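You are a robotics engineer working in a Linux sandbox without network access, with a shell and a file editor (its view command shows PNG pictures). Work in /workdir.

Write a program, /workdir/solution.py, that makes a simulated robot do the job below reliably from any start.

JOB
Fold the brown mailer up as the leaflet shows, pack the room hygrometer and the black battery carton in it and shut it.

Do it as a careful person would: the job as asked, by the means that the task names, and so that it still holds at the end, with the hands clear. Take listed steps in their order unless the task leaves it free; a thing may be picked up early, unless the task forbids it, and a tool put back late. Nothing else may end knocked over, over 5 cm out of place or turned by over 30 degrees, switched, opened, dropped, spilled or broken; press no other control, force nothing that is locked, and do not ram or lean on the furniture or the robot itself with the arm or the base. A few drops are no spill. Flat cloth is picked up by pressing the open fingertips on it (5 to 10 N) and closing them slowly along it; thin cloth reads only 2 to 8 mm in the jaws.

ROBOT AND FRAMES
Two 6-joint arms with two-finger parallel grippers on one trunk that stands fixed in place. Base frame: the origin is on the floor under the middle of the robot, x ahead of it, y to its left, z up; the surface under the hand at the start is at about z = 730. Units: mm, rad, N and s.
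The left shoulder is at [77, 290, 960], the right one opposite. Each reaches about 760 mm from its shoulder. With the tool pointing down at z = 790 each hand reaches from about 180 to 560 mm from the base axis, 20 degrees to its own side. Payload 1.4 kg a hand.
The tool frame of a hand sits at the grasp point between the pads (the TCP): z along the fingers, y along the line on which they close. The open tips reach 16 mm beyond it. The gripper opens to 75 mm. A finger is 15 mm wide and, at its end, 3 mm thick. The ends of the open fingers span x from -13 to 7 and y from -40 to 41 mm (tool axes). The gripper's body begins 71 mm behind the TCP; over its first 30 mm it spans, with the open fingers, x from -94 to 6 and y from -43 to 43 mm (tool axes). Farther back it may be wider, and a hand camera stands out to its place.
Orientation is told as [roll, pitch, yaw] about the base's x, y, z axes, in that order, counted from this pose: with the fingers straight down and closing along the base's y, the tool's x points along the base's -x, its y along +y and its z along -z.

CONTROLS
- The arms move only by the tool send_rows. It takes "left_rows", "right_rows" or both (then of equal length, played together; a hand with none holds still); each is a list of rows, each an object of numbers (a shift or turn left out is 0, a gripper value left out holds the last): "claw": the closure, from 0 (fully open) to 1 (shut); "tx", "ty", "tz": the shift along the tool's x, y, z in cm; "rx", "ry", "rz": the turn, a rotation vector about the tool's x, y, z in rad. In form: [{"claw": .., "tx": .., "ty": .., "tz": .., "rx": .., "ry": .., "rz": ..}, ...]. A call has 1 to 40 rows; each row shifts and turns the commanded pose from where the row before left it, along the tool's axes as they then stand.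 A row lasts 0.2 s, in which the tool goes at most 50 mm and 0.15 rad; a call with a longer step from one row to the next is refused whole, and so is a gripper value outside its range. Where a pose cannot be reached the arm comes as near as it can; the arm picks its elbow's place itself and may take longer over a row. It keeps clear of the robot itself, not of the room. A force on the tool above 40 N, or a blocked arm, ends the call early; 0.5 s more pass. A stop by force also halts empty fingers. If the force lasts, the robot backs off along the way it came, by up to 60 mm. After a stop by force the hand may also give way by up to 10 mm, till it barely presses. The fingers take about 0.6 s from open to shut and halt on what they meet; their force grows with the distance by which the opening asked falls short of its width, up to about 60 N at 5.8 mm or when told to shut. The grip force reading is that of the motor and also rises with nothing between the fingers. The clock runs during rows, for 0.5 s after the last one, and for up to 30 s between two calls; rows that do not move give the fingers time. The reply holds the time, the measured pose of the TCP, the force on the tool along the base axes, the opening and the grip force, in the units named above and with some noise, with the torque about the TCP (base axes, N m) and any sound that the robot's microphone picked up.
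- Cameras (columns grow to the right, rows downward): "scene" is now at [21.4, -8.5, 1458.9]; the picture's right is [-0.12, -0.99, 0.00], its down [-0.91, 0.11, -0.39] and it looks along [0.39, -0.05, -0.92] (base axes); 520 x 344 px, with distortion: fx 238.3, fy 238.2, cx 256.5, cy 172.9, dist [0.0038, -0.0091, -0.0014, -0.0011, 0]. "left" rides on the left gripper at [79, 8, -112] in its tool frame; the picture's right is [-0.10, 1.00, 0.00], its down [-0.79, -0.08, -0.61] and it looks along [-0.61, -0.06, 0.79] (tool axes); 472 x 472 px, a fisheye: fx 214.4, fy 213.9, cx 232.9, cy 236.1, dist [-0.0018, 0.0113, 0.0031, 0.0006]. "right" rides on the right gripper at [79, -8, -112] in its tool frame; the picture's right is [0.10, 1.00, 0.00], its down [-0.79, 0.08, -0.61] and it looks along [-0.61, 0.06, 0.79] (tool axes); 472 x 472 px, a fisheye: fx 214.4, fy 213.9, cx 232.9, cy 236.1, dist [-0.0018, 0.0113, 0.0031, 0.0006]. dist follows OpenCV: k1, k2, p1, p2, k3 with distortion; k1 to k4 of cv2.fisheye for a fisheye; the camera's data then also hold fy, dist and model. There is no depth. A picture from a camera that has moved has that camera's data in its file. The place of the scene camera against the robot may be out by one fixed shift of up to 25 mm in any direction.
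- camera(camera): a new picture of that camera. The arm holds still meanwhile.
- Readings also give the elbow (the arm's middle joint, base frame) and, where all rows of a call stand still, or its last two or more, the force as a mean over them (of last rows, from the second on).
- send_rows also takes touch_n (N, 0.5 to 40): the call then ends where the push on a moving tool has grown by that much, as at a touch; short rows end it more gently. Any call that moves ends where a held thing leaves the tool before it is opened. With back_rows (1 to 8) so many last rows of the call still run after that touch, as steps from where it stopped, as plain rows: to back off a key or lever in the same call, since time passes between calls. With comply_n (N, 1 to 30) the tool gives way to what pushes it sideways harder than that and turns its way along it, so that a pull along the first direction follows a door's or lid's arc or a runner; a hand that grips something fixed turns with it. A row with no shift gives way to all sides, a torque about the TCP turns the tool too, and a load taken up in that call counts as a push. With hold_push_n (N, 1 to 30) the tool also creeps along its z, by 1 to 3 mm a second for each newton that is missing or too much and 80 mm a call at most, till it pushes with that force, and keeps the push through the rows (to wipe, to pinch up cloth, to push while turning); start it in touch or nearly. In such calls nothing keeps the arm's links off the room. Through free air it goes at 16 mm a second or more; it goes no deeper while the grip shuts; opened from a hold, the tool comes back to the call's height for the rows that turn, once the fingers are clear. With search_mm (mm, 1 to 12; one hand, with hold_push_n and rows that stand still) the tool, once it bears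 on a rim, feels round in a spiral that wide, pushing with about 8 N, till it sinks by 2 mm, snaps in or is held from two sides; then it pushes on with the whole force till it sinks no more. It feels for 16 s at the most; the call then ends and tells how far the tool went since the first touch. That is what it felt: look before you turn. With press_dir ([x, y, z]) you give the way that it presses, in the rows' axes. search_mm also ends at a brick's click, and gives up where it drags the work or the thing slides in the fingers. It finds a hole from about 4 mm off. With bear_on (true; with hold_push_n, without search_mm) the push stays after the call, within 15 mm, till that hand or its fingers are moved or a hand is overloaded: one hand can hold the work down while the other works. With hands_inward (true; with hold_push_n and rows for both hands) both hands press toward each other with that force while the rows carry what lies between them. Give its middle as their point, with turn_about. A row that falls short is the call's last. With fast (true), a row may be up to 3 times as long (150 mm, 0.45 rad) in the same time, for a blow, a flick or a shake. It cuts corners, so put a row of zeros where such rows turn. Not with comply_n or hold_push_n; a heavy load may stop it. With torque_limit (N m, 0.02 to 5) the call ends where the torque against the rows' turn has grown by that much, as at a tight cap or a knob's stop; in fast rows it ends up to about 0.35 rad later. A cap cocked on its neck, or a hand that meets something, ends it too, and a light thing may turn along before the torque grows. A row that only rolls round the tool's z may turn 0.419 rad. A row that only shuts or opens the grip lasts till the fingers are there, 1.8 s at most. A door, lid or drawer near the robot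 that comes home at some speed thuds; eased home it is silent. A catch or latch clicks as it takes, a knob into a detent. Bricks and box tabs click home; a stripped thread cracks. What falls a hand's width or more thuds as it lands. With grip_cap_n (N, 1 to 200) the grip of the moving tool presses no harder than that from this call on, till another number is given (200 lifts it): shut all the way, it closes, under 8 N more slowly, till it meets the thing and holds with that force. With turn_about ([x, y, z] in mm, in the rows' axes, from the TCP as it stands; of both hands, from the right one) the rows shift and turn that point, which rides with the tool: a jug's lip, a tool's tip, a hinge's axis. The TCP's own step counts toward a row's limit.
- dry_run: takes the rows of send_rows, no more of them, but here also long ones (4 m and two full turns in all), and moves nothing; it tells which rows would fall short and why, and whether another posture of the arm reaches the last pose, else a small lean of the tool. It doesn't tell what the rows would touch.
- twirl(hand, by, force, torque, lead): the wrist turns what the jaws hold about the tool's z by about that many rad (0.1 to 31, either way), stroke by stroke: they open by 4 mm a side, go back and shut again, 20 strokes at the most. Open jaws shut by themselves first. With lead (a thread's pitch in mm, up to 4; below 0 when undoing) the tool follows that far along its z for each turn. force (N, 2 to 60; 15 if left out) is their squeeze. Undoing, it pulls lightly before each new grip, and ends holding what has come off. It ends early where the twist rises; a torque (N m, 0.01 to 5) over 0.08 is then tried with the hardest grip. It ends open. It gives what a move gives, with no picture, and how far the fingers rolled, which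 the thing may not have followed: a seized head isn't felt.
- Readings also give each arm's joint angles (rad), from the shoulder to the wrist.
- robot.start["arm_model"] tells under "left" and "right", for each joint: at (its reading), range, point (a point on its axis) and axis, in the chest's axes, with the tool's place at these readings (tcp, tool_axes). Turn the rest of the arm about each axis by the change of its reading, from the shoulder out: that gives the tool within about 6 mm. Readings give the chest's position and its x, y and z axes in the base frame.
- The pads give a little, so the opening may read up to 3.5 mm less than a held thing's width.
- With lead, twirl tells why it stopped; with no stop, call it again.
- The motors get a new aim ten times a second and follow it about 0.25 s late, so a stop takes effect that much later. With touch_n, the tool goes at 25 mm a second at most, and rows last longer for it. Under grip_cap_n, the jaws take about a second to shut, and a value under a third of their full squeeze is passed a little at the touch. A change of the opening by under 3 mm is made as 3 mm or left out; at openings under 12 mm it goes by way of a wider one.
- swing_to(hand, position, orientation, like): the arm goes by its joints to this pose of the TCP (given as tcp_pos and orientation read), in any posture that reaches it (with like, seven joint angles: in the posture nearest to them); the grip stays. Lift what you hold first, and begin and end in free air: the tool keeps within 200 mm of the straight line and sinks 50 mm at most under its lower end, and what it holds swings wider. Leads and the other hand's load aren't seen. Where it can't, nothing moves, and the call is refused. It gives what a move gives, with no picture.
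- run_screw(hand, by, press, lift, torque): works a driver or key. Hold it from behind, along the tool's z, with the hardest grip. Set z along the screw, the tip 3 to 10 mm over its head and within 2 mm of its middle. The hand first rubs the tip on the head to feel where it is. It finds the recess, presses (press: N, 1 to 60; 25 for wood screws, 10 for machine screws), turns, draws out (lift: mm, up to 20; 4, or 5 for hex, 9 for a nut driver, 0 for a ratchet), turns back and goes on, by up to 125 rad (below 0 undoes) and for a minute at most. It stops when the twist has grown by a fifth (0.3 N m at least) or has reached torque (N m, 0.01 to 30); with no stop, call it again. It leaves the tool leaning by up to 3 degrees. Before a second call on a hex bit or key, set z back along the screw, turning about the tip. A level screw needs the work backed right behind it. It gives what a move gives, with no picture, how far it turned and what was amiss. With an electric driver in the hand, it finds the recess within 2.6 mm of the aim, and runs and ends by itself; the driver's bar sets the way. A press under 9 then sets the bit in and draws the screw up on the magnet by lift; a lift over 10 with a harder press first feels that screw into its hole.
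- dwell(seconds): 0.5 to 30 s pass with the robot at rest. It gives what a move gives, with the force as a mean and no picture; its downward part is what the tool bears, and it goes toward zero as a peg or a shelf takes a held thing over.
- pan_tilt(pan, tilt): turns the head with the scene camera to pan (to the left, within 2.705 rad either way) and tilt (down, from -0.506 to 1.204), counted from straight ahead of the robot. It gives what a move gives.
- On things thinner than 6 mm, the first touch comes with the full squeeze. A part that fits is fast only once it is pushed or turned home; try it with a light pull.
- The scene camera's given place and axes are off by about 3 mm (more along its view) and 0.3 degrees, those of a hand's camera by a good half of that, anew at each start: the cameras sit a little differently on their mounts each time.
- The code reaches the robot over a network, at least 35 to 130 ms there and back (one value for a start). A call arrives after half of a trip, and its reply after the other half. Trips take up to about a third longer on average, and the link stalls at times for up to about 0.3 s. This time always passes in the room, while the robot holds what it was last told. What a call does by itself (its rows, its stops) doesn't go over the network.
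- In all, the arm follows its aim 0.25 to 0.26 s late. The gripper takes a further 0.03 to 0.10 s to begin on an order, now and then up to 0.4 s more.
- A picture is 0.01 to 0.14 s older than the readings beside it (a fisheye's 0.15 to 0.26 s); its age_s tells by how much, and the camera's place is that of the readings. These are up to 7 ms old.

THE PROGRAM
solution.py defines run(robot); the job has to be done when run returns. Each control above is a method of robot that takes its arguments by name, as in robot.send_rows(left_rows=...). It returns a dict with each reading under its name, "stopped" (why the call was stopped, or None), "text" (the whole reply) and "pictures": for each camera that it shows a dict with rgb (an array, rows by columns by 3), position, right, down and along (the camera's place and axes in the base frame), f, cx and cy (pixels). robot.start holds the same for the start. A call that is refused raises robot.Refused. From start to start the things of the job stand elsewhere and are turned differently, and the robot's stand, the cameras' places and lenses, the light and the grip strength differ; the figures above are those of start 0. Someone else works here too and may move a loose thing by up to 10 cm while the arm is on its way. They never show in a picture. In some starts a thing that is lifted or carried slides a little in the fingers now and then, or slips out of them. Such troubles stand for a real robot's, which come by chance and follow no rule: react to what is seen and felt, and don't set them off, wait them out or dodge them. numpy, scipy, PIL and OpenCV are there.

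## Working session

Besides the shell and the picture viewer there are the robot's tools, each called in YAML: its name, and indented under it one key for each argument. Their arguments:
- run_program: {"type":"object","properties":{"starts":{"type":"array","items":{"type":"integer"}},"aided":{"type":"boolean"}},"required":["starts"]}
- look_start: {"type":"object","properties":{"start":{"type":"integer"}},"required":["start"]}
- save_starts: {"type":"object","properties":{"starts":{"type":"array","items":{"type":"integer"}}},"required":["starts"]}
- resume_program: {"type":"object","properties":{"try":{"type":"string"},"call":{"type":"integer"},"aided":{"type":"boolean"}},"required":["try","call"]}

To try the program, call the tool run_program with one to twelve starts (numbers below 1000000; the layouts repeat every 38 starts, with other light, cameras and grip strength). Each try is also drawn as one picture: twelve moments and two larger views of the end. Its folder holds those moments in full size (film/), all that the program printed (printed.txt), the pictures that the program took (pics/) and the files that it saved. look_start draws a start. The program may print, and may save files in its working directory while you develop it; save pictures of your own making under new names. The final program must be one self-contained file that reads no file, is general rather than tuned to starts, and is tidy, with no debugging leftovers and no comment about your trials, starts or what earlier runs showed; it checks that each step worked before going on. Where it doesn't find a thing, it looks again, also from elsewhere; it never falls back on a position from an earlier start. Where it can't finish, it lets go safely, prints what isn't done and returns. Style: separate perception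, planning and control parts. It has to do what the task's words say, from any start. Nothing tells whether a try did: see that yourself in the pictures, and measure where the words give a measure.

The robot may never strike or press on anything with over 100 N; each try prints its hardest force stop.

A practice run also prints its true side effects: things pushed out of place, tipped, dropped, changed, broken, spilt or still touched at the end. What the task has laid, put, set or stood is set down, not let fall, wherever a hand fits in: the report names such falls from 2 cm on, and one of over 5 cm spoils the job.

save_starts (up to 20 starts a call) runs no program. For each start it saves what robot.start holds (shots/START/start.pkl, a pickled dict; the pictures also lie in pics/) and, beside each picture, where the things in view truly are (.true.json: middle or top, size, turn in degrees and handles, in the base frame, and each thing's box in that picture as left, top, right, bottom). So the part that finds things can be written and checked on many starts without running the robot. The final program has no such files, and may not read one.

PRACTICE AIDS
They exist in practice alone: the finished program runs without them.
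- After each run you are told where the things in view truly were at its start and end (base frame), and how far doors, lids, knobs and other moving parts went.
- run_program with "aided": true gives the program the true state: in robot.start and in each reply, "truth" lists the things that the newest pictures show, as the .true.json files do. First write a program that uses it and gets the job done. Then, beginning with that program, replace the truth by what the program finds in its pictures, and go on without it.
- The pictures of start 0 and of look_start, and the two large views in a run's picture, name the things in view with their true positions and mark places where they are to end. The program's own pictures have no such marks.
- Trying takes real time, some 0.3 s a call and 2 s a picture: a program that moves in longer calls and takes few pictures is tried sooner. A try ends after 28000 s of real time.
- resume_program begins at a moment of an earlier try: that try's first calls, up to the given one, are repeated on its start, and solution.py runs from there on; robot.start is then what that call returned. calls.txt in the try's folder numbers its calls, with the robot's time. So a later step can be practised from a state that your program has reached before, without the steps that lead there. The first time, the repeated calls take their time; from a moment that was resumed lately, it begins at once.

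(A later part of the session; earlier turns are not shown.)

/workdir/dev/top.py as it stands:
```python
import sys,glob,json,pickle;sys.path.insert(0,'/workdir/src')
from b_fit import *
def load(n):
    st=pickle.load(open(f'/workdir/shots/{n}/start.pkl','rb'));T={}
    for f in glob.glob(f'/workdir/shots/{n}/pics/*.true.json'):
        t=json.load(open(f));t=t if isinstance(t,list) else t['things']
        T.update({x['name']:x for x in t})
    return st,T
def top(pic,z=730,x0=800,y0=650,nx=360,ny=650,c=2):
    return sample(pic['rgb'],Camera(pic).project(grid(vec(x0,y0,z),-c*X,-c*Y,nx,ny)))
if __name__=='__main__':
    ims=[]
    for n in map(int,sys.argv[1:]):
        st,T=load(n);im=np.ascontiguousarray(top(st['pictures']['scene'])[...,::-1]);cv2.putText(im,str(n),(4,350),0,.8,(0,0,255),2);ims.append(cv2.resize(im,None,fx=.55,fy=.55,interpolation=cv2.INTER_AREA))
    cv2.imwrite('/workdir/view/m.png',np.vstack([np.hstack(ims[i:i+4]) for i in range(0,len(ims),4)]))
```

```bash
cd /workdir; cat src/a_geometry.py src/c_find.py src/dev.py dev/off.py
```

```text
"""Folds the brown mailer, packs the hygrometer and the battery carton in it and shuts it.

Lengths are in mm and fold angles in degrees. The box frame lies on the table under the middle of
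the mailer's bottom: u to the right, v toward the lid, z up.
"""
import re

import cv2
import numpy as np
from scipy.ndimage import gaussian_filter1d, maximum_filter1d
from scipy.optimize import least_squares
from scipy.spatial.transform import Rotation

# ============================================================================================
# Geometry: rotations, the arms, the mailer
# ============================================================================================

rad, deg, norm = np.radians, np.degrees, np.linalg.norm


def vec(*values):
    return np.array(values, float)


def turn(rotvec):
    return cv2.Rodrigues(np.array(rotvec, float))[0]


def rotvec_of(matrix):
    return Rotation.from_matrix(matrix).as_rotvec()


def about(axis, angle):
    """The rotation by an angle in degrees."""
    return turn(np.array(axis, float) * rad(angle))


def wrapped(angle, period=360):
    return (angle + period / 2) % period - period / 2


X, Y, UP = np.eye(3)
TABLE_Z = 730.0
SIDE = {"left": 1.0, "right": -1.0}
OTHER = {"left": "right", "right": "left"}
TOOL_DOWN = np.diag([-1.0, 1.0, -1.0])
TOOL_IN_WRIST = np.array([[0, 0, 1.0], [0, 1, 0], [-1, 0, 0]])
JOINT_LOW = vec(-2.583, -1.536, 0.42, -1.536, 0.035, -2.059)
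JOINT_HIGH = vec(3.019, 2.059, 3.054, 1.536, 3.107, 2.059)
UPPER_ARM, FOREARM, FOREARM_KINK = 264.0, np.hypot(244.9, 60), np.arctan2(60, 244.9)


def shoulder(hand):
    return vec(60, 300 * SIDE[hand], 960)


def chain(hand, q):
    """TCP, tool axes, and a point and the axis of each joint."""
    s = SIDE[hand]
    r1 = turn(-s * q[0] * UP)
    r2 = r1 @ turn(q[1] * Y)
    r3 = r2 @ turn((q[2] - np.pi / 2) * Y)
    r4 = r3 @ turn(q[3] * Y)
    r5 = r4 @ turn(s * (q[4] - np.pi / 2) * UP)
    r6 = r5 @ turn(-s * q[5] * X)
    links = [shoulder(hand), 20 * r1[:, 0], UPPER_ARM * r2[:, 2], r3 @ [244.9, 0, 60], 74 * r4[:, 0], np.zeros(3)]
    points = np.cumsum(links, axis=0)
    axes = np.array([-s * UP, r1[:, 1], r1[:, 1], r1[:, 1], s * r4[:, 2], -s * r5[:, 0]])
    return points[-1] + r6 @ [166.3, 0, -44], r6 @ TOOL_IN_WRIST, points, axes


def solve_joints(hand, p, axes):
    """The joint angles for a TCP pose, None if it is too far or too near."""
    s = SIDE[hand]
    wrist = p - 44 * axes[:, 0] - 166.3 * axes[:, 2] - shoulder(hand)
    bearing = np.arctan2(wrist[1], wrist[0])
    r1 = turn(bearing * UP)
    along, wrist = r1.T @ axes[:, 2], r1.T @ wrist
    pitch = (np.arctan2(-along[2], along[0]) + np.pi / 2) % (2 * np.pi) - np.pi / 2
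    yaw = np.arcsin(np.clip(along[1], -1, 1))
    out, rise = wrist[0] - 20 - 74 * np.cos(pitch), wrist[2] + 74 * np.sin(pitch)
    span = np.hypot(out, rise)
    at_shoulder = (UPPER_ARM**2 + span**2 - FOREARM**2) / (2 * UPPER_ARM * span)
    at_elbow = (UPPER_ARM**2 + FOREARM**2 - span**2) / (2 * UPPER_ARM * FOREARM)
    if max(abs(at_shoulder), abs(at_elbow)) > 1:
        return None
    q2 = np.pi / 2 - np.arctan2(rise, out) - np.arccos(at_shoulder)
    q3 = np.pi - np.arccos(at_elbow) + FOREARM_KINK
    roll = (r1 @ turn(pitch * Y) @ turn(yaw * UP)).T @ axes @ TOOL_IN_WRIST.T
    return vec(-s * bearing, q2, q3, pitch - q2 - q3 + np.pi / 2, np.pi / 2 + s * yaw,
               -s * np.arctan2(roll[2, 1], roll[1, 1]))


def joint_margin(q):
    """How far the joints are from their limits, in rad; 200 mm of reach left in the elbow count as 1."""
    if q is None:
        return -1.0
    stretched, span = np.sqrt(UPPER_ARM**2 + FOREARM**2 + 2 * UPPER_ARM * FOREARM * np.cos(vec(JOINT_LOW[2], q[2]) - FOREARM_KINK))
    return min((q - JOINT_LOW).min(), (JOINT_HIGH - q).min(), (stretched - span) / 200)


def read_pose(reply, hand):
    axes = Rotation.from_euler("xyz", reply[hand + "_orientation"]).as_matrix() @ TOOL_DOWN
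    return vec(*reply[hand + "_tcp_pos"]), axes


def tool(yaw=0.0, lean_u=0.0, lean_v=0.0):
    """Tool axes in the box frame. At yaw 0 the camera is in front and the jaws close along u;
    the leans are the degrees by which the fingers point toward +u and +v."""
    return turn(rad(vec(lean_v, -lean_u, 0))) @ about(UP, yaw) @ np.array([[0, -1, 0], [-1, 0, 0], [0, 0, -1.0]])


CARD = 2.8
HALF_LENGTH, HALF_WIDTH, WALL, LID = 108.3, 66.5, 63.0, 129.6
EAR_U, WING_U = 104.9, 97.1


def die_line():
    """name -> (parent, outline on the flat blank). An outline runs anticlockwise and its panel
    hangs on the line from its last point to its first. F, B: front and back wall; L: lid; T: tuck
    flap; after l or r: fe, be: ears; o, t, i: outer wall, wall top, inner wall; w: lid wing."""
    panels = {
        "base": (None, [(-108.3, -66.5), (108.3, -66.5), (108.3, 66.5), (-108.3, 66.5)]),
        "F": ("base", [(-104.9, -66.5), (-104.9, -129.6), (-11, -129.6), (0, -119), (11, -129.6),
                       (104.9, -129.6), (104.9, -66.5)]),
        "B": ("base", [(104.9, 66.5), (104.9, 129.4), (-104.9, 129.4), (-104.9, 66.5)]),
        "L": ("B", [(97.1, 129.4), (97.1, 259), (-97.1, 259), (-97.1, 129.4)]),
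        "T": ("L", [(93, 259), (93, 294), (87, 309), (72, 315), (-72, 315), (-87, 309), (-93, 294), (-93, 259)]),
    }
    ear = [(104.9, 70), (165, 70), (168, 72), (168, 111), (143, 125), (104.9, 127.5)]
    right = {
        "be": ("B", ear),
        "fe": ("F", [(u, -v) for u, v in ear[::-1]]),
        "o": ("base", [(108.3, -67.8), (171.3, -67.8), (171.3, 67.8), (108.3, 67.8)]),
        "t": ("o", [(171.3, -64), (178.1, -64), (178.1, 64), (171.3, 64)]),
        "i": ("t", [(178.1, -64), (240, -62), (240, 62), (178.1, 64)]),
        "w": ("L", [(97.1, 131.5), (112, 136), (126, 146), (138, 160), (147, 177), (152, 195), (152, 233),
                    (97.1, 252)]),
    }
    for side, sign in (("r", 1), ("l", -1)):
        for name, (parent, outline) in right.items():
            mirrored = [(sign * u, v) for u, v in outline][::sign]
            panels[side + name] = (parent if parent in panels else side + parent, mirrored)
    return panels


PANELS = die_line()
NAMES = list(PANELS)
INDEX = {name: i for i, name in enumerate(NAMES)}
FOLDS = NAMES[1:]


def panel_frames(folds):
    """Rotation and shift of each panel from the flat blank's middle plane into the box frame."""
    turns, shifts = [np.eye(3)], [UP * CARD / 2]
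    for name in FOLDS:
        parent, outline = PANELS[name]
        a, b, k = vec(*outline[-1], 0), vec(*outline[0], 0), INDEX[parent]
        fold = about((b - a) / norm(b - a), folds.get(name, 0.0))
        turns.append(turns[k] @ fold)
        shifts.append(shifts[k] + turns[k] @ (a - fold @ a))
    return np.array(turns), np.array(shifts)


def on_panel(name, folds, u, v, off=0.0):
    """Where a point of the flat blank lies once folded; off is toward the inside of the box."""
    turns, shifts = panel_frames(folds)
    return turns[INDEX[name]] @ vec(u, v, off) + shifts[INDEX[name]]

from b_fit import *

# ============================================================================================
# Perception: finding the blank, the items and the free table in a view from above
# ============================================================================================


WHOLE_TABLE = (100, -640, 2), 4, (190, 330)


class TopView:
    """A picture laid onto a level plane above the table, rows along x and columns along y. Its layers
    are the warmth, the greenness and the lightness of each cell, counted from the table's."""

    def __init__(self, camera, rgb, corner, cell, shape):
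        self.corner, self.cell, self.eye = vec(*corner), cell, camera.position
        pixels = camera.project(grid(self.corner, cell * X, cell * Y, *shape))
        logs = np.log(sample(cv2.GaussianBlur(rgb.astype(np.float32), (0, 0), 0.6), pixels) + 4)
        red, green, blue = logs.transpose(2, 0, 1)
        layers = np.dstack([red - blue, green - (red + blue) / 2, logs.mean(2)])
        lit = layers[layers[..., 2] >= np.percentile(layers[..., 2], 50)]
        self.layers = layers - np.median(lit[lit[:, 0] >= np.percentile(lit[:, 0], 40)], axis=0)

    def place(self, row, column):
        return self.corner[:2] + self.cell * vec(row, column)

    def cells(self, points):
        return (points - self.corner[:2]) / self.cell

    def bare(self):
        """Cells that have the colour of wood or card."""
        warmth, green, light = cv2.GaussianBlur(self.layers, (0, 0), 0.7).transpose(2, 0, 1)
        return (np.abs(warmth - 0.08) < 0.28) & (np.abs(green) < 0.12) & (light > -0.9)


def paint(image, outline, colour, cell):
    """Fills an outline, given in mm from the image's middle."""
    corners = np.round((np.array(outline)[:, ::-1] / cell + len(image) // 2) * 16).astype(np.int32)
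    return cv2.fillPoly(image, [corners], colour, cv2.LINE_AA, 4)


def flat_turn(angle):
    return about(UP, angle)[:2, :2]


def blank_guesses(top, count=4):
    """Likely poses (x, y, yaw) of the flat blank: it is darker than the table, its creases more so."""
    bare = cv2.erode(top.bare().astype(np.float32), np.ones((3, 3)))
    light = top.layers[..., 2]
    local = cv2.GaussianBlur(light * bare, (0, 0), 10 / top.cell) / (cv2.GaussianBlur(bare, (0, 0), 10 / top.cell) + 1e-3)
    detail, size, found = np.tanh((light - local) / 0.04) * bare, 2 * int(350 / top.cell) + 1, []
    for yaw in range(-180, 180, 3):
        drawing = np.zeros((size, size), np.uint8)
        for _, outline in PANELS.values():
            paint(drawing, np.array(outline) @ flat_turn(yaw).T, 200, top.cell)
        for name in FOLDS:
            outline = PANELS[name][1]
            paint(drawing, np.array([outline[0], outline[-1]]) @ flat_turn(yaw).T, 255, top.cell)
        shade = -drawing.astype(np.float32)
        kernel = cv2.GaussianBlur(shade, (0, 0), 2.5 / top.cell) - cv2.GaussianBlur(shade, (0, 0), 10 / top.cell)
        match = cv2.filter2D(detail, -1, kernel, borderType=cv2.BORDER_CONSTANT)
        found.append((match.max(), *top.place(*np.unravel_index(match.argmax(), match.shape)), yaw))
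    guesses = []
    for _, x, y, yaw in sorted(found, reverse=True):
        if all(np.hypot(x - a, y - b) > 30 or abs(wrapped(yaw - c)) > 10 for a, b, c in guesses):
            guesses.append((x, y, yaw))
    return guesses[:count]


class Item:
    """A thing to pack: its size, its colour and the printed patch on its face, as top view layers."""

    WEIGHTS = np.float32([1, 2.5, 0.35])

    def __init__(self, name, size, colour, patch, patch_colour):
        self.name, self.size, self.colour, self.patch, self.patch_colour = name, size, colour, patch, patch_colour

    def drawing(self, yaw, skew, cell):
        """The item from above; skew is how far its foot seems to lie from its top."""
        def corners(half, low, high):
            return np.array([(-half, low), (half, low), (half, high), (-half, high)]) @ flat_turn(yaw).T

        def cover(outline):
            return paint(np.zeros((size, size), np.uint8), outline, 255, cell)[..., None] / np.float32(255)

        size, (width, length, _) = 2 * int(62 / cell) + 1, self.size
        face = corners(width / 2 - cell / 2, cell / 2 - length / 2, length / 2 - cell / 2)
        whole = cv2.convexHull(np.float32([*face, *(face + skew)]))[:, 0]
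        image = cover(whole) * np.float32(self.colour)
        image += cover(corners(*self.patch)) * (np.float32(self.patch_colour) - np.float32(self.colour))
        return cv2.GaussianBlur(image * self.WEIGHTS, (0, 0), 2 / cell)

    def shows_print(self, top, spot):
        """Whether the patch's hue differs from the rest of the face as it should."""
        def hue(along):
            points = np.array([(a, b) for a in range(-16, 17, 4) for b in along]) @ flat_turn(spot[2]).T + spot[:2]
            return np.median(sample(np.float32(top.layers[..., :2]), top.cells(points)[None, :, ::-1])[0], axis=0)

        _, low, high = self.patch
        wanted = (vec(*self.patch_colour) - self.colour)[:2]
        return (hue(range(low + 3, high - 2, 3)) - hue(range(3 - self.size[1] // 2, low - 2, 3))) @ wanted > 0.2 * wanted @ wanted

    def find(self, top, yaws):
        """The best match (x, y, yaw) in a top view at the height of the item's face, or None."""
        middle = top.place(*(vec(*top.layers.shape[:2]) / 2))
        skew = (top.eye[:2] - middle) * self.size[2] / top.eye[2]
        image = np.clip(top.layers, (-0.5, -0.2, -1), (0.7, 0.2, 0.4)).astype(np.float32) * self.WEIGHTS
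        size = len(self.drawing(0, skew, top.cell))
        window = cv2.getStructuringElement(cv2.MORPH_ELLIPSE, (size, size)).astype(np.float32)
        window /= window.sum()
        variance = (cv2.filter2D(image**2, -1, window) - cv2.filter2D(image, -1, window) ** 2).sum(2)
        matches = []
        for yaw in yaws:
            drawing = self.drawing(yaw, skew, top.cell)
            drawing -= (drawing * window[..., None]).sum((0, 1))
            kernel = drawing * window[..., None] / np.sqrt((drawing**2 * window[..., None]).sum())
            match = sum(cv2.filter2D(image[..., k], -1, kernel[..., k]) for k in range(3)) / np.sqrt(variance + 0.004)
            matches.append((match.max(), *top.place(*np.unravel_index(match.argmax(), match.shape)), yaw))
        spots = [vec(*spot) for score, *spot in sorted(matches, reverse=True) if score > 0.45]
        return next((spot for spot in spots if self.shows_print(top, spot)), None)


HYGROMETER = Item("room hygrometer", (54, 78, 20), (-0.42, -0.07, 0.2), (21, -12, 33), (-0.42, 0.06, -0.1))
CARTON = Item("black battery carton", (52, 60, 17), (-0.45, -0.08, -0.8), (25, 13, 29), (0.6, 0.04, -0.25))


class Table:
    """The table's front edge, and how far each spot lies from anything that stands on the table."""

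    def __init__(self, top, outline):
        self.top = top
        bare = cv2.morphologyEx(top.bare().astype(np.uint8), cv2.MORPH_CLOSE, np.ones((2, 2)))
        labels = cv2.connectedComponents(cv2.morphologyEx(bare, cv2.MORPH_OPEN, np.ones((3, 3))))[1]
        free = labels == 1 + np.bincount(labels.ravel(), minlength=2)[1:].argmax()
        middle = free[:, free.shape[1] // 3:-free.shape[1] // 3]
        first = int((middle.mean(1) > 0.5).argmax())
        self.edge = min(top.place(first, 0)[0], outline[:, 0].min() + 15)
        free[:first + 4] = True
        inside, outside = (cv2.distanceTransform(np.uint8(mask), cv2.DIST_L2, 5) for mask in (free, ~free))
        self.distance = top.cell * (inside - outside)

    def room(self, points):
        cells = np.clip(np.round(self.top.cells(points)).astype(int), 0, np.array(self.distance.shape) - 1)
        return self.distance[cells[..., 0], cells[..., 1]]
"""development hooks: logging against the truth, marks, offline check"""
import os,sys,glob,pickle,traceback,time
from g_job import *
import g_job,f_steps,e_control,b_fit
sys.path.insert(0,'/workdir/dev');import coll
OFF=bool(os.environ.get('OFF'))
K=Key
np.set_printoptions(precision=1,suppress=True,linewidth=200)
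SHORT={'front wall':'F','back wall':'B','lid':'L','tuck flap':'T'}
for a,b in (('left','l'),('right','r')):
    SHORT.update({a+' front ear':b+'fe',a+' back ear':b+'be',a+' outer wall':b+'o',a+' wall top':b+'t',a+' inner wall':b+'i',a+' lid wing':b+'w'})
KNOWN='time_s,left_tcp_pos,left_orientation,left_force,left_mean force,left_wrist_torque,left_finger_gap,left_finger_force,left_joint angles,left_elbow,chest position,chest axes'.split(',')+['head pan, tilt']
def f3(v): return ','.join(str(int(round(x))) for x in v)
def say(*a): print(*a) if OFF else print(*a,file=open('log.txt','a'))
def site():
    fr=[f for f in traceback.extract_stack() if os.path.basename(f.filename) in('f_steps.py','g_job.py','solution.py','x.py')]
    return f'{fr[-1].name[:11]}:{fr[-1].lineno}' if fr else ''
def draw(view,x,scale=2):
    folds=folds_of(x);ev=Evidence(view,x,folds,2);cam=view.placed(x);R,t=panel_frames(folds)
    im=cv2.resize(view.rgb[...,::-1],None,fx=scale,fy=scale,interpolation=cv2.INTER_CUBIC)
    for i,f,rr in zip(ev.strokes,ev.flat,ev.likeness):
        uv=(cam.project(np.array([f-STROKE_HALF[i]*.4,f+STROKE_HALF[i]*.4])@R[STROKE_PANEL[i]].T+t[STROKE_PANEL[i]])+.5)*scale-.5;v=rr[3:6].max()
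        cv2.line(im,*(tuple(np.round(a*16).astype(int)) for a in uv),(255,0,0) if v==UNSEEN else (0,200,0) if v>.4 else (0,0,255),1,cv2.LINE_AA,4)
    return im
def hand_points(gap):
    P=[];L=[]
    for z in (-71,-86,-101,-130,-160):
        for a in np.arange(16)*np.pi/8:
            c,n=np.cos(a),np.sin(a);m=max(abs(c),abs(n))**(.6 if z>-110 else 0);P.append((-44+(50 if z>-110 else 38)*c/m,(43 if z>-110 else 38)*n/m,z));L.append('body')
    for x in np.linspace(-85,0,5):
        for y in (-25,0,25): P.append((x,y,-71));L.append('body')
    for t in np.linspace(0,1,7): P.append((-10+t*95,0,-150+t*30));L.append('cam')
    for d in np.array(np.meshgrid(*[(-13,13)]*3)).reshape(3,-1).T: P.append(vec(88,0,-120)+d);L.append('cam')
    for z in (16,0,-20,-32,-45,-58):
        for x in np.linspace(6,max(-5+(z-16)*1.0,-85),5):
            for sg in(-1,1):
                for th in (0,min(3+.23*(16-z),44-gap/2) ): P.append((x,sg*(gap/2+th),z));L.append('fin')
    return np.array(P,float),np.array(L)
OUT={n:np.array(PANELS[n][1],np.float32) for n in NAMES}
def clearance(p,R,gap,folds,fingers):
    P,L=hand_points(gap)
    if not fingers: P,L=P[L!='fin'],L[L!='fin']
    W=p+P@R.T;T,S=panel_frames(folds);best=(W[:,2].min(),L[W[:,2].argmin()],'table')
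    for k,n in enumerate(NAMES):
        loc=(W-S[k])@T[k]
        for i in np.flatnonzero(np.abs(loc[:,2])<12):
            d=np.hypot(max(0,-cv2.pointPolygonTest(OUT[n],(float(loc[i,0]),float(loc[i,1])),True)),loc[i,2])-1.4
            if d<best[0]: best=(d,L[i],n)
    return best
def arm_clearance(rig,hand,q,folds):
    P=chain(hand,q)[2];shift=rig.belief.true_pose(hand,q)[0]-chain(hand,q)[0];C=np.r_[np.linspace(P[2],P[3],8),np.linspace(P[3],P[4],3)]+shift
    W=(C-rig.belief.origin)@rig.belief.axes;T,S=panel_frames(folds);best=(99,'','')
    for k,n in enumerate(NAMES):
        loc=(W-S[k])@T[k]
        for i in np.flatnonzero(np.abs(loc[:,2])<70):
            best=min(best,(np.hypot(max(0,-cv2.pointPolygonTest(OUT[n],(float(loc[i,0]),float(loc[i,1])),True)),loc[i,2])-40,'arm',n))
    return best
class Proxy:
    """counts calls and keeps the truth"""
    def __init__(s,robot,rig): s.robot,s.rig,s.start,s.Refused=robot,rig,robot.start,getattr(robot,'Refused',Exception)
    def __getattr__(s,name):
        def call(**kw):
            s.rig.n+=1;r=getattr(s.robot,name)(**kw);s.rig.truth(r);return r
        return call
FITS=[]
_init=Fit.__init__
def _spy(self,view,*a): _init(self,view,*a);FITS.append((self,view))
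Fit.__init__=_spy
class Dev(Rig):
    def __init__(s,robot):
        s.n=0;s.ang={};s.things={};s.shown={};s.tb=None;s.at='';s.hands=[];s.clear=vec(99,99,99);s.truth(robot.start);Rig.__init__(s,Proxy(robot,s))
    def truth(s,r):
        got=r.get('truth') or []
        for t in got:
            s.things[t['name']]=t
            if t['name']=='brown mailer': s.tb=t
            elif 'now' in t and t['name'].startswith('brown'): s.ang[SHORT[t['name'][13:]]]=t['now']
        names={SHORT.get(t['name'][13:]):t for t in got if 'now' in t}
        for e,w in (('fe','F'),('be','B')):
            for k in ('l'+e,'r'+e):
                if w not in names and k in names and abs(names[k]['now']-90)<12 and 'axis' in names[k]: s.ang[w]=round(deg(np.arctan2(abs(names[k]['axis'][2]),np.hypot(*names[k]['axis'][:2]))),1)
    def state(s):
        if not s.tb: return ''
        b=s.belief.axes.T@(np.array(s.tb['centre'])-s.belief.origin);new={k:round(v) for k,v in s.ang.items()}
        o=f" box{f3(b)},y{wrapped(s.tb['yaw']-deg(s.belief.mean[2])):.0f}"+(f",t{s.tb['tilt']} " if s.tb['tilt'] else ' ')+' '.join(f'{k}={v}' for k,v in sorted(new.items()) if abs(v-s.shown.get(k,0))>1)
        s.shown.update({k:v for k,v in new.items() if abs(v-s.shown.get(k,0))>1})
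        for name,t in s.things.items():
            if not name.startswith(('brown','goal')) and 'centre' in t:
                c=np.array([*t['centre'],t.get('yaw',0)],float);old=s.shown.setdefault(name,c)
                if norm(c[:3]-old[:3])>4 or abs(wrapped(c[3]-old[3]))>4:
                    s.shown[name]=c;o+=f" [{name[-6:]} {f3(s.belief.axes.T@(c[:3]-s.belief.origin))},y{wrapped(c[3]-s.belief.place[2]):.0f}"+(f",t{t['tilt']}]" if t.get('tilt') else ']')
        return o
    def play(s,keys,**kw):
        s.clear=vec(999,999,999);s.pan=(99,'','');lead=Arm.lead;swing=any(k[-1].swing for k in keys.values())
        def spy(arm,*a):
            o=lead(arm,*a);qc={h:A.loaded+A.drift*joint_play(chain(h,A.wanted)[2]) for h,A in s.arms.items()}
            s.clear=np.minimum(s.clear,[coll.dbody(arm.hand,qc[arm.hand]),coll.darm(qc['left'],qc['right']),100*joint_margin(qc[arm.hand])])
            if OFF and os.environ.get('PC'): s.pan=min(s.pan,clearance(*s.in_box(arm.hand,a[0],np.zeros(3)),arm.gap,s.belief.folds,swing),arm_clearance(s,arm.hand,a[0],s.belief.folds))
            return o
        Arm.lead=spy
        try: Rig.play(s,keys,**kw)
        finally: Arm.lead=lead
    def send(s,rows,options):
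        if OFF:
            s.n+=1;s.clicks+=1
            for h,A in s.arms.items(): A.q=A.wanted;s.reply[h+'_finger_gap']=max(A.gap,3)
            if min(s.clear*vec(1,1,2))<float(os.environ.get('CL',5)): say(site(),'clear',f3(s.clear),*(f3(s.where(h)[0]) for h in rows))
            if s.pan[0]<float(os.environ.get('PC',6)): say(site(),'PANEL',round(s.pan[0]),*s.pan[1:],*(f3(s.where(h)[0]) for h in rows))
            return
        s.hands=list(rows);s.at=site();return Rig.send(s,rows,options)
    def read(s,r):
        Rig.read(s,r);o=f'{s.n} {s.at}'
        with open('joints.pkl','ab') as f:
            for h in s.hands: A=s.arms[h];pickle.dump((s.n,s.at,h,A.wanted,A.loaded,A.drift,A.q,A.force,r[h+'_force'],solve_joints(h,*A.command)),f)
        note=[l[:400 if "reach" in l else 60] for l in r['text'].split('\n') if not (l.split(':')[0].replace('right','left') in KNOWN or 'joints allow' in l or 'stops so far' in l)]
        for h in s.hands:
            (p,R),(p1,R1)=s.where(h),s.aim(h);a=deg(rotvec_of(R@R1.T))
            o+=f" {h[0]} {f3(p)} e{f3(p-p1)}"+(f" r{f3(a)}" if norm(a)>3 else '')+f" F{f3(s.belief.axes.T@r[h+'_force'])} g{r[h+'_finger_gap']:.0f}"+(f"/{r[h+'_finger_force']:.0f}" if r[h+'_finger_force']>2 else '')
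        say(o+s.state(),f'CLEAR {f3(s.clear)}' if min(s.clear)<3 else '',note or '')
    def picture(s,name):
        if OFF: return s.robot.start['pictures'][name]
        picture=Rig.picture(s,name)
        pickle.dump(dict(name=name,pic=picture,at=site(),reply={k:v for k,v in s.reply.items() if k!='pictures'},belief=s.belief,arms=s.arms,ang=s.ang,tb=s.tb,things=s.things),open(f'pic{s.n:03d}{name[0]}.pkl','wb'));return picture
    def look(s,name,guesses=({},),picture=None,places=None):
        if OFF:
            if places: s.belief.mean[:3]=*s.tb['centre'][:2],rad(s.tb['yaw'])
            return True
        sd=np.sqrt(np.diag(s.belief.covariance))[s.belief.FOLD];FITS.clear();t=time.process_time();ok=Rig.look(s,name,guesses,picture,places);f=s.belief.folds
        fit,view=max(FITS,key=lambda p:p[0].score())
        say(f"{s.n} LOOK {name[0]} q{fit.quality:.2f}{'' if ok else ' BAD'} c{fit.cost:.0f} n{len(fit.found)}"+(f" s{f3([p[0].score() for p in FITS[:5]])}" if len(FITS)>1 else '')+(f" tip {f3(s.where(name)[0])}" if name in SIDE else f' at {f3(s.belief.place)}')+s.state(),*(f'{k}~{f[k]:.0f}({s.ang.get(k,0):.0f})' for k,d in zip(FOLDS,sd) if d>4.5 or abs(f[k]-s.ang.get(k,f[k]))>4))
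        cv2.imwrite(f'fit{s.n:03d}{name[0]}.jpg',draw(view,fit.x))
        return ok
def mark(job,tag):
    rig=job.rig
    if OFF: return say('==',tag,f3(rig.belief.place)) if os.environ.get('V') else None
    robot,reply=rig.robot,rig.reply;rig.robot=None;rig.reply={k:v for k,v in reply.items() if k!='pictures'}
    pickle.dump(job,open(f'state{rig.n}.pkl','wb'));rig.robot,rig.reply=robot,reply;say('== mark',rig.n,tag,f3(rig.belief.place),f"t{reply['time_s']:.0f}")
JOB=[]
def done_until(job,name): job.done=[t for _,t in Job.STAGES[:[f.__name__ for f,_ in Job.STAGES].index(name)]]
def load(robot,run,n,start=None):
    job=pickle.load(open(glob.glob(f'/workdir/runs/{run:03d}_start{"*" if start is None else start}/state{n}.pkl')[0],'rb'));job.rig.robot=Proxy(robot,job.rig);JOB[:]=[job];return job
def new(robot):
    job=Job(Dev(robot));JOB[:]=[job];return job
def marked(f,name):
    def g(*a,**k):
        mark(JOB[0],name);return f(*a,**k)
    g.__name__=name;return g
Job.STAGES=[(marked(f,f.__name__),t) for f,t in Job.STAGES]
for name in 'pinch_front flatten_front wedge_tuck clamp_ears roll_wall seat_wall crease_tuck close_lid fold_wing put_in'.split(): setattr(g_job,name,marked(getattr(g_job,name),'  '+name))
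_spot=f_steps.spot_item
def spot(rig,name,item,near=None,floor=0.0):
    t=rig.things.get(item.name)
    if OFF: return vec(*t['centre'][:2],t['yaw']) if not floor else vec(*(rig.belief.origin+rig.belief.axes@at(name,40,-7,0))[:2],rig.belief.place[2]+90)
    p=_spot(rig,name,item,near,floor)
    say(f"{rig.n} SPOT {name[0]} {item.name[-6:]}",*(['none'] if p is None else [f3(p),f"off {f3(p[:2]-t['centre'][:2])},y{wrapped(p[2]-t['yaw'],180):.0f}" if t else '']));return p
f_steps.spot_item=g_job.spot_item=spot
_best=Needs.best_place
def best(self,table,belief):
    cost,place=_best(self,table,belief)
    if not OFF or os.environ.get('V') or cost>25: say(f'   {site()} place {f3(place)} cost {self.table_cost(table,place):.0f}+{self.reach_cost(belief,place):.0f} here {f3(belief.place)} {self.table_cost(table,belief.place):.0f}+{self.reach_cost(belief,belief.place):.0f} edge {table.edge:.0f}')
    return cost,place
Needs.best_place=best
def guard(f):
    def run(robot):
        try: f(robot);say('END',JOB[0].rig.n,' '.join(f'{k}={v:.0f}' for k,v in JOB[0].rig.ang.items()))
        except Exception as e: say('EXC',repr(e)[:200],[f'{f.name}:{f.lineno}' for f in traceback.extract_tb(e.__traceback__)[1:] if 'dev.py' not in f.filename])
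    return run
import os,sys;os.environ['OFF']='1';sys.path.insert(0,'/workdir/src')
from dev import *
from top import load as shot
class Fake:
    Refused=KeyError
    def __init__(s,n):
        s.start,T=shot(n);s.start['truth']=list(T.values())
        for f in sorted(glob.glob("/workdir/runs/*_start*/pic003s.pkl")):
            if int(f.split('_start')[1].split('/')[0])%38==n: s.start['pictures']['scene']=pickle.load(open(f,'rb'))['pic']
    def pan_tilt(s,**k): return {}
f_steps.grip=g_job.grip=lambda *a,**k:None
Dev.torque=lambda s,h:np.zeros(3)
_pick=f_steps.pick
def pick(rig,item,spot):
    g=Dev.gap;Dev.gap=lambda s,h:53
    try: return _pick(rig,item,spot)
    finally: Dev.gap=g
g_job.pick=pick
_seat=g_job.seat_wall
for n in map(int,sys.argv[1:]):
    say('#',n);t=time.time()
    guard(lambda r:new(r).run())(Fake(n))
```

```bash
cd /workdir; sed -n '/^class Fit/,$p' src/b_fit.py
```

```text
class Fit:
    """The most likely box pose (3), camera error (6) and fold angles for a picture and a prior."""

    def __init__(self, view, mean, covariance):
        root, rng = np.linalg.cholesky(covariance), np.random.default_rng(0)
        z = np.zeros(len(mean))
        self.x, self.covariance, self.quality, self.cost = mean, covariance, 0.0, 0.0
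        self.panels, self.found, self.weights = np.zeros(0, int), np.zeros(0), np.zeros(0)
        evidence = Evidence(view, mean, folds_of(mean), 8)
        if len(evidence.strokes) < 6:
            return
        doubt = np.percentile(norm(self.slopes(view, evidence, mean, root), axis=1), 90)
        for reach in [r for r in (32, 16) if 3.5 * doubt > r * 0.6] + [8, 4]:
            x = mean + root @ z
            evidence = Evidence(view, x, folds_of(x), reach)
            if len(evidence.strokes) < 6:
                return
            slopes = self.slopes(view, evidence, x, root)
            step, information = self.refine(evidence, slopes, z, self.search(evidence, slopes, z, reach, rng))
            z = z + step
        found = evidence.at(slopes @ step)
        seen = found != UNSEEN
        self.panels, self.found, self.weights = STROKE_PANEL[evidence.strokes[seen]], found[seen], evidence.weights[seen]
        self.x, self.covariance = mean + root @ z, root @ np.linalg.inv(information) @ root.T
        self.quality, self.cost = self.support(*NAMES), z @ z / 2

    def support(self, *names):
        """How well the picture shows these panels' edges where the fit has them."""
        rows = np.isin(self.panels, [INDEX[name] for name in names])
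        return float(self.found[rows] @ self.weights[rows] / (self.weights[rows].sum() + 1))

    def score(self):
        return 3 * (self.found - 0.4) @ self.weights - self.cost

    @staticmethod
    def slopes(view, evidence, x, root):
        """Pixels across each stroke for a standard deviation of each of the prior's components."""
        here = evidence.pixels(view, x, folds_of(x))
        moved = [evidence.pixels(view, x + 0.02 * e, folds_of(x + 0.02 * e)) for e in root.T]
        return dot(np.array(moved) - here, evidence.normals).T / 0.02

    @staticmethod
    def search(evidence, slopes, z, reach, rng):
        """Cross-entropy search on ever less blurred evidence."""
        size, step = len(z), np.zeros(len(z))
        spread = np.linalg.inv(np.eye(size) + slopes.T @ slopes * 48 / len(slopes) / reach**2)
        for _ in range(16):
            blur = max(0.35 * np.sqrt(np.median(dot(slopes @ spread, slopes))), 0.3) / PIXEL_STEP
            likeness = gaussian_filter1d(maximum_filter1d(evidence.likeness, 2 * int(blur) + 1, axis=1), 0.7 * blur, axis=1)
            likeness[:, [0, -1]] = UNSEEN / 2
            tries = step + rng.standard_normal((1200, size)) @ np.linalg.cholesky(spread + 1e-9 * np.eye(size)).T
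            scores = 3 * evidence.at(tries @ slopes.T, likeness) @ evidence.weights - dot(z + tries, z + tries) / 2
            best = tries[np.argsort(-scores)[:100]]
            spread = 0.3 * spread + 0.7 * (best - step).T @ (best - step) / len(best)
            step = best.mean(0)
        return step

    @staticmethod
    def refine(evidence, slopes, z, step):
        """Weighted least squares toward the nearest peak of each stroke's evidence."""
        likeness = np.where(evidence.likeness == UNSEEN, 0, evidence.likeness)
        offsets = (np.arange(likeness.shape[1]) - likeness.shape[1] // 2) * PIXEL_STEP
        for width in (1.5, 1.2, 1, 1):
            pull = likeness**3 * np.exp(-0.5 * ((offsets - (slopes @ step)[:, None]) / width) ** 2) + 1e-9
            weights = evidence.weights * np.minimum(4 * pull.max(1), 1)
            information = np.eye(len(z)) + slopes.T @ (slopes * weights[:, None])
            step = np.linalg.solve(information, slopes.T @ (weights * (pull @ offsets) / pull.sum(1)) - z)
        return step, information


class Belief:
    """A Kalman filter over the box's pose, its folds and the errors of the arms and the scene camera.
    An arm's error is six joint offsets, a shift in base axes and a shift in tool axes."""

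    BOX, FOLD = np.arange(3), np.arange(3, 3 + len(FOLDS))
    ERROR = {"left": FOLD[-1] + 1 + np.arange(12), "right": FOLD[-1] + 13 + np.arange(12),
             "scene": FOLD[-1] + 25 + np.arange(6)}

    def __init__(self):
        arm = [*rad([1.2, 1.5, 1.5, 3.5, 2.5, 2.5]), 14, 14, 14, 1.5, 1.5, 1.5]
        self.covariance = np.diag(np.square([1, 1, 0.01, *[0.2] * len(FOLDS), *arm, *arm, 12, 12, 12, *rad([0.3] * 3)]))
        self.mean = np.zeros(len(self.covariance))
        self.residue = {hand: np.zeros(6) for hand in SIDE}
        self.mount = dict.fromkeys(SIDE)
        for hand, side in SIDE.items():
            tip_error = np.zeros((3, len(self.mean)))
            q = solve_joints(hand, vec(340, 200 * side, 880), TOOL_DOWN)
            tip_error[:, self.ERROR[hand]] = self.error_basis(hand, q)[:3]
            shared = self.covariance @ tip_error.T
            self.covariance -= shared @ np.linalg.solve(tip_error @ shared + 40 * np.eye(3), shared.T)

    @staticmethod
    def error_basis(hand, q):
        p, axes, points, joints = chain(hand, q)
        return np.block([[np.cross(joints, p - points).T, np.eye(3), axes], [joints.T, np.zeros((3, 6))]])

    def arm_error(self, hand, q):
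        return self.error_basis(hand, q) @ self.mean[self.ERROR[hand]] + self.residue[hand]

    def true_pose(self, hand, q):
        (p, axes), error = chain(hand, q)[:2], self.arm_error(hand, q)
        return p + error[:3], turn(error[3:]) @ axes

    def joints_for(self, hand, p, axes, near):
        q = near
        for _ in range(3):
            error = self.arm_error(hand, q)
            q = solve_joints(hand, p - error[:3], turn(-error[3:]) @ axes)
            if q is None:
                break
        return q

    @property
    def origin(self):
        return vec(self.mean[0], self.mean[1], TABLE_Z)

    @property
    def axes(self):
        return turn(self.mean[2] * UP)

    @property
    def place(self):
        return vec(self.mean[0], self.mean[1], wrapped(deg(self.mean[2]) + 90) - 90)

    @property
    def folds(self):
        return dict(zip(FOLDS, self.mean[self.FOLD]))

    def forget(self, index, value, doubt):
        self.covariance[index, :] = self.covariance[:, index] = 0
        self.mean[index], self.covariance[index, index] = value, np.square(doubt)

    def expect(self, doubt, **folds):
        for name, angle in folds.items():
            self.forget(self.FOLD[FOLDS.index(name)], angle, doubt)

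    def move_to(self, place, shift, spin):
        """The box has been moved to this place, give or take so many mm and degrees."""
        self.mean[self.BOX] = place[0], place[1], rad(place[2])
        self.disturb(shift, spin)

    def disturb(self, shift, spin):
        """The box may have moved by about so many mm and degrees."""
        self.covariance[self.BOX, self.BOX] += np.square([shift, shift, rad(spin)])

    def prior(self, name, q, noise):
        """The fit's parameters as a linear map of the state, and their covariance."""
        rows = np.zeros((9 + len(FOLDS), len(self.mean)))
        rows[np.arange(3), self.BOX] = rows[9 + np.arange(len(FOLDS)), self.FOLD] = 1
        rows[3:9, self.ERROR[name]] = np.eye(6) if name == "scene" else self.error_basis(name, q)
        own = np.square([0.2, 0.2, 0.001, *[1.2 * noise] * 3, *[rad(0.5) * noise] * 3, *[0.3] * len(FOLDS)])
        return rows, rows @ self.covariance @ rows.T + np.diag(own)

    def update(self, name, view, q, noise, guesses, places):
        """Takes in the best fit to a view over these guesses, and returns it if it is good enough."""
        rows, covariance = self.prior(name, q, noise)
        fits = []
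        for place in places:
            for guess in guesses:
                mean = self.mean.copy()
                mean[self.BOX] = place[0], place[1], rad(place[2])
                mean[[self.FOLD[FOLDS.index(fold)] for fold in guess]] = list(guess.values())
                fits.append((Fit(view, rows @ mean, covariance), mean))
        fit, mean = max(fits, key=lambda pair: pair[0].score())
        if fit.quality < GOOD_FIT:
            return None
        gain = self.covariance @ rows.T @ np.linalg.inv(covariance)
        self.mean = mean + gain @ (fit.x - rows @ mean)
        self.covariance = self.covariance + gain @ (fit.covariance - covariance) @ gain.T
        if name in SIDE:
            self.residue[name] = (fit.x - rows @ self.mean)[3:9]
        return fit
```

```bash
cd /workdir; time V=1 PC=8 CL=8 python3 dev/off.py 33 2>&1 | cut -c1-150 | tail -60; nproc
```

```text
# 33
== survey 0,0,0
== raise_front 316,45,-85
   raise_front:47 place 360,100,-90 cost 0+0 here 316,45,-85 75+103 edge 192
   raise_front:47 place 360,60,-95 cost 0+1 here 316,45,-85 51+61 edge 192
   better_plac:20 place 360,100,-90 cost 0+0 here 316,45,-85 75+103 edge 192
   better_plac:20 place 360,100,-90 cost 0+0 here 360,100,-90 0+0 edge 192
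==   pinch_front 360,100,-90
   better_plac:20 place 360,100,-90 cost 0+0 here 360,100,-90 0+0 edge 192
==   pinch_front 360,100,-90
== set_front 360,100,-90
   better_plac:20 place 360,100,-90 cost 0+0 here 360,100,-90 0+0 edge 192
==   flatten_front 360,100,-90
== first_ears 360,100,-90
   better_plac:20 place 360,100,-90 cost 0+0 here 360,100,-90 0+0 edge 192
   better_plac:20 place 360,100,-90 cost 0+0 here 360,100,-90 0+0 edge 192
== second_ears 360,100,-90
   better_plac:20 place 360,100,-90 cost 0+0 here 360,100,-90 0+0 edge 192
   better_plac:20 place 350,80,-90 cost 0+0 here 360,100,-90 0+10 edge 192
   better_plac:20 place 350,80,-90 cost 0+0 here 350,80,-90 0+0 edge 192
== first_wall 350,80,-90
   better_plac:20 place 350,80,-90 cost 0+0 here 350,80,-90 0+0 edge 192
let_go:24 clear 7,82,73 101,-7,88
==   clamp_ears 350,80,-90
==   roll_wall 350,80,-90
reach_under:171 PANEL 4 fin lfe -260,-8,55
==   seat_wall 350,80,-90
== second_wall 350,80,-90
   better_plac:20 place 350,80,-90 cost 0+0 here 350,80,-90 0+0 edge 192
==   roll_wall 350,80,-90
==   seat_wall 350,80,-90
   better_plac:20 place 390,80,-90 cost 0+0 here 350,80,-90 0+4 edge 192
== pack_hygrometer 350,80,-90
==   put_in 350,80,-90
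== pack_carton 350,80,-90
==   put_in 350,80,-90
== fold_wings 350,80,-90
==   fold_wing 350,80,-90
==   fold_wing 350,80,-90
== shut 350,80,-90
hold_wing:397 clear 4,165,18 -96,-7,151
hold_wing:397 PANEL -1 fin lw -96,-7,151
==   crease_tuck 350,80,-90
==   wedge_tuck 350,80,-90
wedge_tuck:437 PANEL 6 body T 0,18,182
wedge_tuck:437 PANEL 2 body T 0,20,177
wedge_tuck:437 PANEL 0 body T 0,22,172
wedge_tuck:439 PANEL 0 body T 0,22,172
let_go:24 clear -12,37,13 -96,-21,142
shut:150 clear 3,48,17 -400,-80,240
shut:150 PANEL 0 fin lw -400,-80,240
==   close_lid 350,80,-90
END 201 lt=0 lo=0 li=0 rfe=-0 lbe=0 ro=0 F=0 rt=0 lfe=-0 ri=0 rbe=0 lw=0
2
real	0m12.150s
user	0m11.941s
sys	0m0.180s
```

```bash
cd /workdir; cat > solution.py <<'EOF'
import numpy as np
def run(robot):
    def show(tag,r): print(tag,r['right_tcp_pos'],r['right_orientation'],r['stopped'],[l[:420] for l in r['text'].split('\n') if 'reach' in l or 'short' in l or 'swing' in l])
    show('up',robot.send_rows(right_rows=[{'tz':-3}]*2+[{}]*2))
    show('out',robot.send_rows(right_rows=[{'tx':-4}]*10+[{}]*2))
    show('back',robot.send_rows(right_rows=[{'tx':4}]*10+[{}]*2))
    show('swing',robot.swing_to(hand='right',position=[270,-480,970],orientation=[0,0,0]))
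    show('zero',robot.send_rows(right_rows=[{}]*3))
    show('out',robot.send_rows(right_rows=[{'tx':-4}]*11+[{'tx':4}]*11+[{}]*2))
    show('swing',robot.swing_to(hand='right',position=[270,-480,970],orientation=[0,0,0]))
    show('roll',robot.send_rows(right_rows=[{'rz':.14}]*20+[{}]*2))
    show('rollback',robot.send_rows(right_rows=[{'rz':-.14}]*20+[{}]*2))
EOF
```

```text
(no output)
```

run_program:
  starts: [33]
  aided: true

```text
start 33: the program ran to its end; ended at 21 s after 9 calls; force stops 0; side effects: none; picture: runs/079_start33/film.png
truly, at the start (base frame, mm): brown mailer middle [316.0, 45.0, 731.0], turned -85.0 degrees; room hygrometer middle [335.0, 432.0, 740.0], turned -175.0 degrees; brown mailer inside top [320.0, 45.0, 733.0], turned -85.0 degrees; black battery carton middle [345.0, -243.0, 738.0], turned -122.0 degrees; brown mailer left wall top middle [299.0, 219.0, 731.0], turned to 0.0 degrees (shut 90.0, open 0.0); brown mailer left outer wall middle [303.0, 184.0, 731.0], turned to 0.0 degrees (shut 90.0, open 0.0); brown mailer left inner wall middle [296.0, 253.0, 731.0], turned to 0.0 degrees (shut 90.0, open 0.0); brown mailer right front ear middle [233.0, -98.0, 731.0], turned to -0.0 degrees (shut 90.0, open 0.0); brown mailer left back ear middle [400.0, 188.0, 731.0], turned to 0.0 degrees (shut 90.0, open 0.0); brown mailer right outer wall middle [329.0, -94.0, 731.0], turned to 0.0 degrees (shut 90.0, open 0.0); brown mailer front wall middle [219.0, 36.0, 731.0], turned to 0.0 degrees (shut 90.0, open 0.0); brown mailer right wall top middle [333.0, -129.0, 731.0], turned to 0.0 degrees (shut 90.0, open 0.0); brown mailer left front ear middle [207.0, 170.0, 731.0], turned to -0.0 degrees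 (shut 90.0, open 0.0); brown mailer right inner wall middle [336.0, -163.0, 731.0], turned to 0.0 degrees (shut 90.0, open 0.0); brown mailer right back ear middle [425.0, -80.0, 731.0], turned to 0.0 degrees (shut 90.0, open 0.0); brown mailer left lid wing middle [500.0, 184.0, 731.0], turned to 0.0 degrees (shut 90.0, open 0.0)
truly, at the end (base frame, mm): brown mailer middle [316.0, 45.0, 731.0], turned -85.0 degrees; room hygrometer middle [335.0, 432.0, 740.0], turned -175.0 degrees; brown mailer inside top [320.0, 45.0, 733.0], turned -85.0 degrees; black battery carton middle [345.0, -243.0, 738.0], turned -122.0 degrees; brown mailer left wall top middle [299.0, 219.0, 731.0], turned to 0.0 degrees (shut 90.0, open 0.0); brown mailer left outer wall middle [303.0, 184.0, 731.0], turned to 0.0 degrees (shut 90.0, open 0.0); brown mailer left inner wall middle [296.0, 253.0, 731.0], turned to 0.0 degrees (shut 90.0, open 0.0); brown mailer left back ear middle [400.0, 188.0, 731.0], turned to 0.0 degrees (shut 90.0, open 0.0); brown mailer left front ear middle [207.0, 170.0, 731.0], turned to -0.0 degrees (shut 90.0, open 0.0); brown mailer left lid wing middle [500.0, 184.0, 731.0], turned to 0.0 degrees (shut 90.0, open 0.0); brown mailer back wall middle [414.0, 54.0, 731.0], turned to -0.0 degrees (shut 90.0, open 0.0); blue plug middle [424.0, -400.0, 736.0], turned 0.0 degrees; brown mailer front wall middle [219.0, 36.0, 731.0], turned to 0.0 degrees (shut 90.0, open 0.0); red plug middle [463.0, -428.0, 736.0], turned 0.0 degrees; brown mailer lid middle [510.0, 64.0, 731.0], turned to 0.0 degrees (shut 90.0, open 0.0); yellow plug middle [502.0, -400.0, 736.0], turned 0.0 degrees
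truly, parts that move: brown mailer left wall top turns from 90 (shut) to 0 (open) degrees: 0 at the start, 0 to 0 on the way, 0 at the end; brown mailer left outer wall turns from 90 (shut) to 0 (open) degrees: 0 at the start, 0 to 0 on the way, 0 at the end; brown mailer left inner wall turns from 90 (shut) to 0 (open) degrees: 0 at the start, 0 to 0 on the way, 0 at the end; brown mailer right front ear turns from 90 (shut) to 0 (open) degrees: -0 at the start, -0 to -0 on the way, -0 at the end; brown mailer left back ear turns from 90 (shut) to 0 (open) degrees: 0 at the start, 0 to 0 on the way, 0 at the end; brown mailer right outer wall turns from 90 (shut) to 0 (open) degrees: 0 at the start, 0 to 0 on the way, 0 at the end; brown mailer front wall turns from 90 (shut) to 0 (open) degrees: 0 at the start, 0 to 0 on the way, 0 at the end; brown mailer right wall top turns from 90 (shut) to 0 (open) degrees: 0 at the start, 0 to 0 on the way, 0 at the end
up [267.0, -35.3, 996.7] [0.009, 0.011, 0.016] None []
out [316.2, -32.9, 999.9] [0.017, -0.002, 0.005] None ['right hand out of reach, approached as far as the arm can: row 2 (row 2: joint 4 at its end (1 is at the shoulder); short by 29.0 mm and 0.0 rad)']
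back [-10.1, -41.2, 998.1] [-0.002, 0.012, 0.033] None ["right hand out of reach, approached as far as the arm can: row 9 (row 9: the arm would meet the robot's body; short by 30.0 mm and 0.0 rad)"]
swing [264.8, -477.6, 970.3] [-0.009, 0.011, -0.028] None []
zero [265.1, -478.7, 970.4] [-0.007, 0.007, -0.005] None []
out [422.4, -482.4, 973.2] [-0.024, -0.035, 0.012] None ['right hand out of reach, approached as far as the arm can: row 4 (row 4: joint 4 at its end (1 is at the shoulder); short by 11.0 mm and 0.0 rad)']
swing [266.3, -477.7, 970.4] [0.012, 0.03, -0.012] None []
roll [270.8, -482.8, 968.5] [-0.007, -0.012, -2.794] None []
rollback [270.8, -484.3, 967.3] [-0.003, 0.008, -0.016] None []
```

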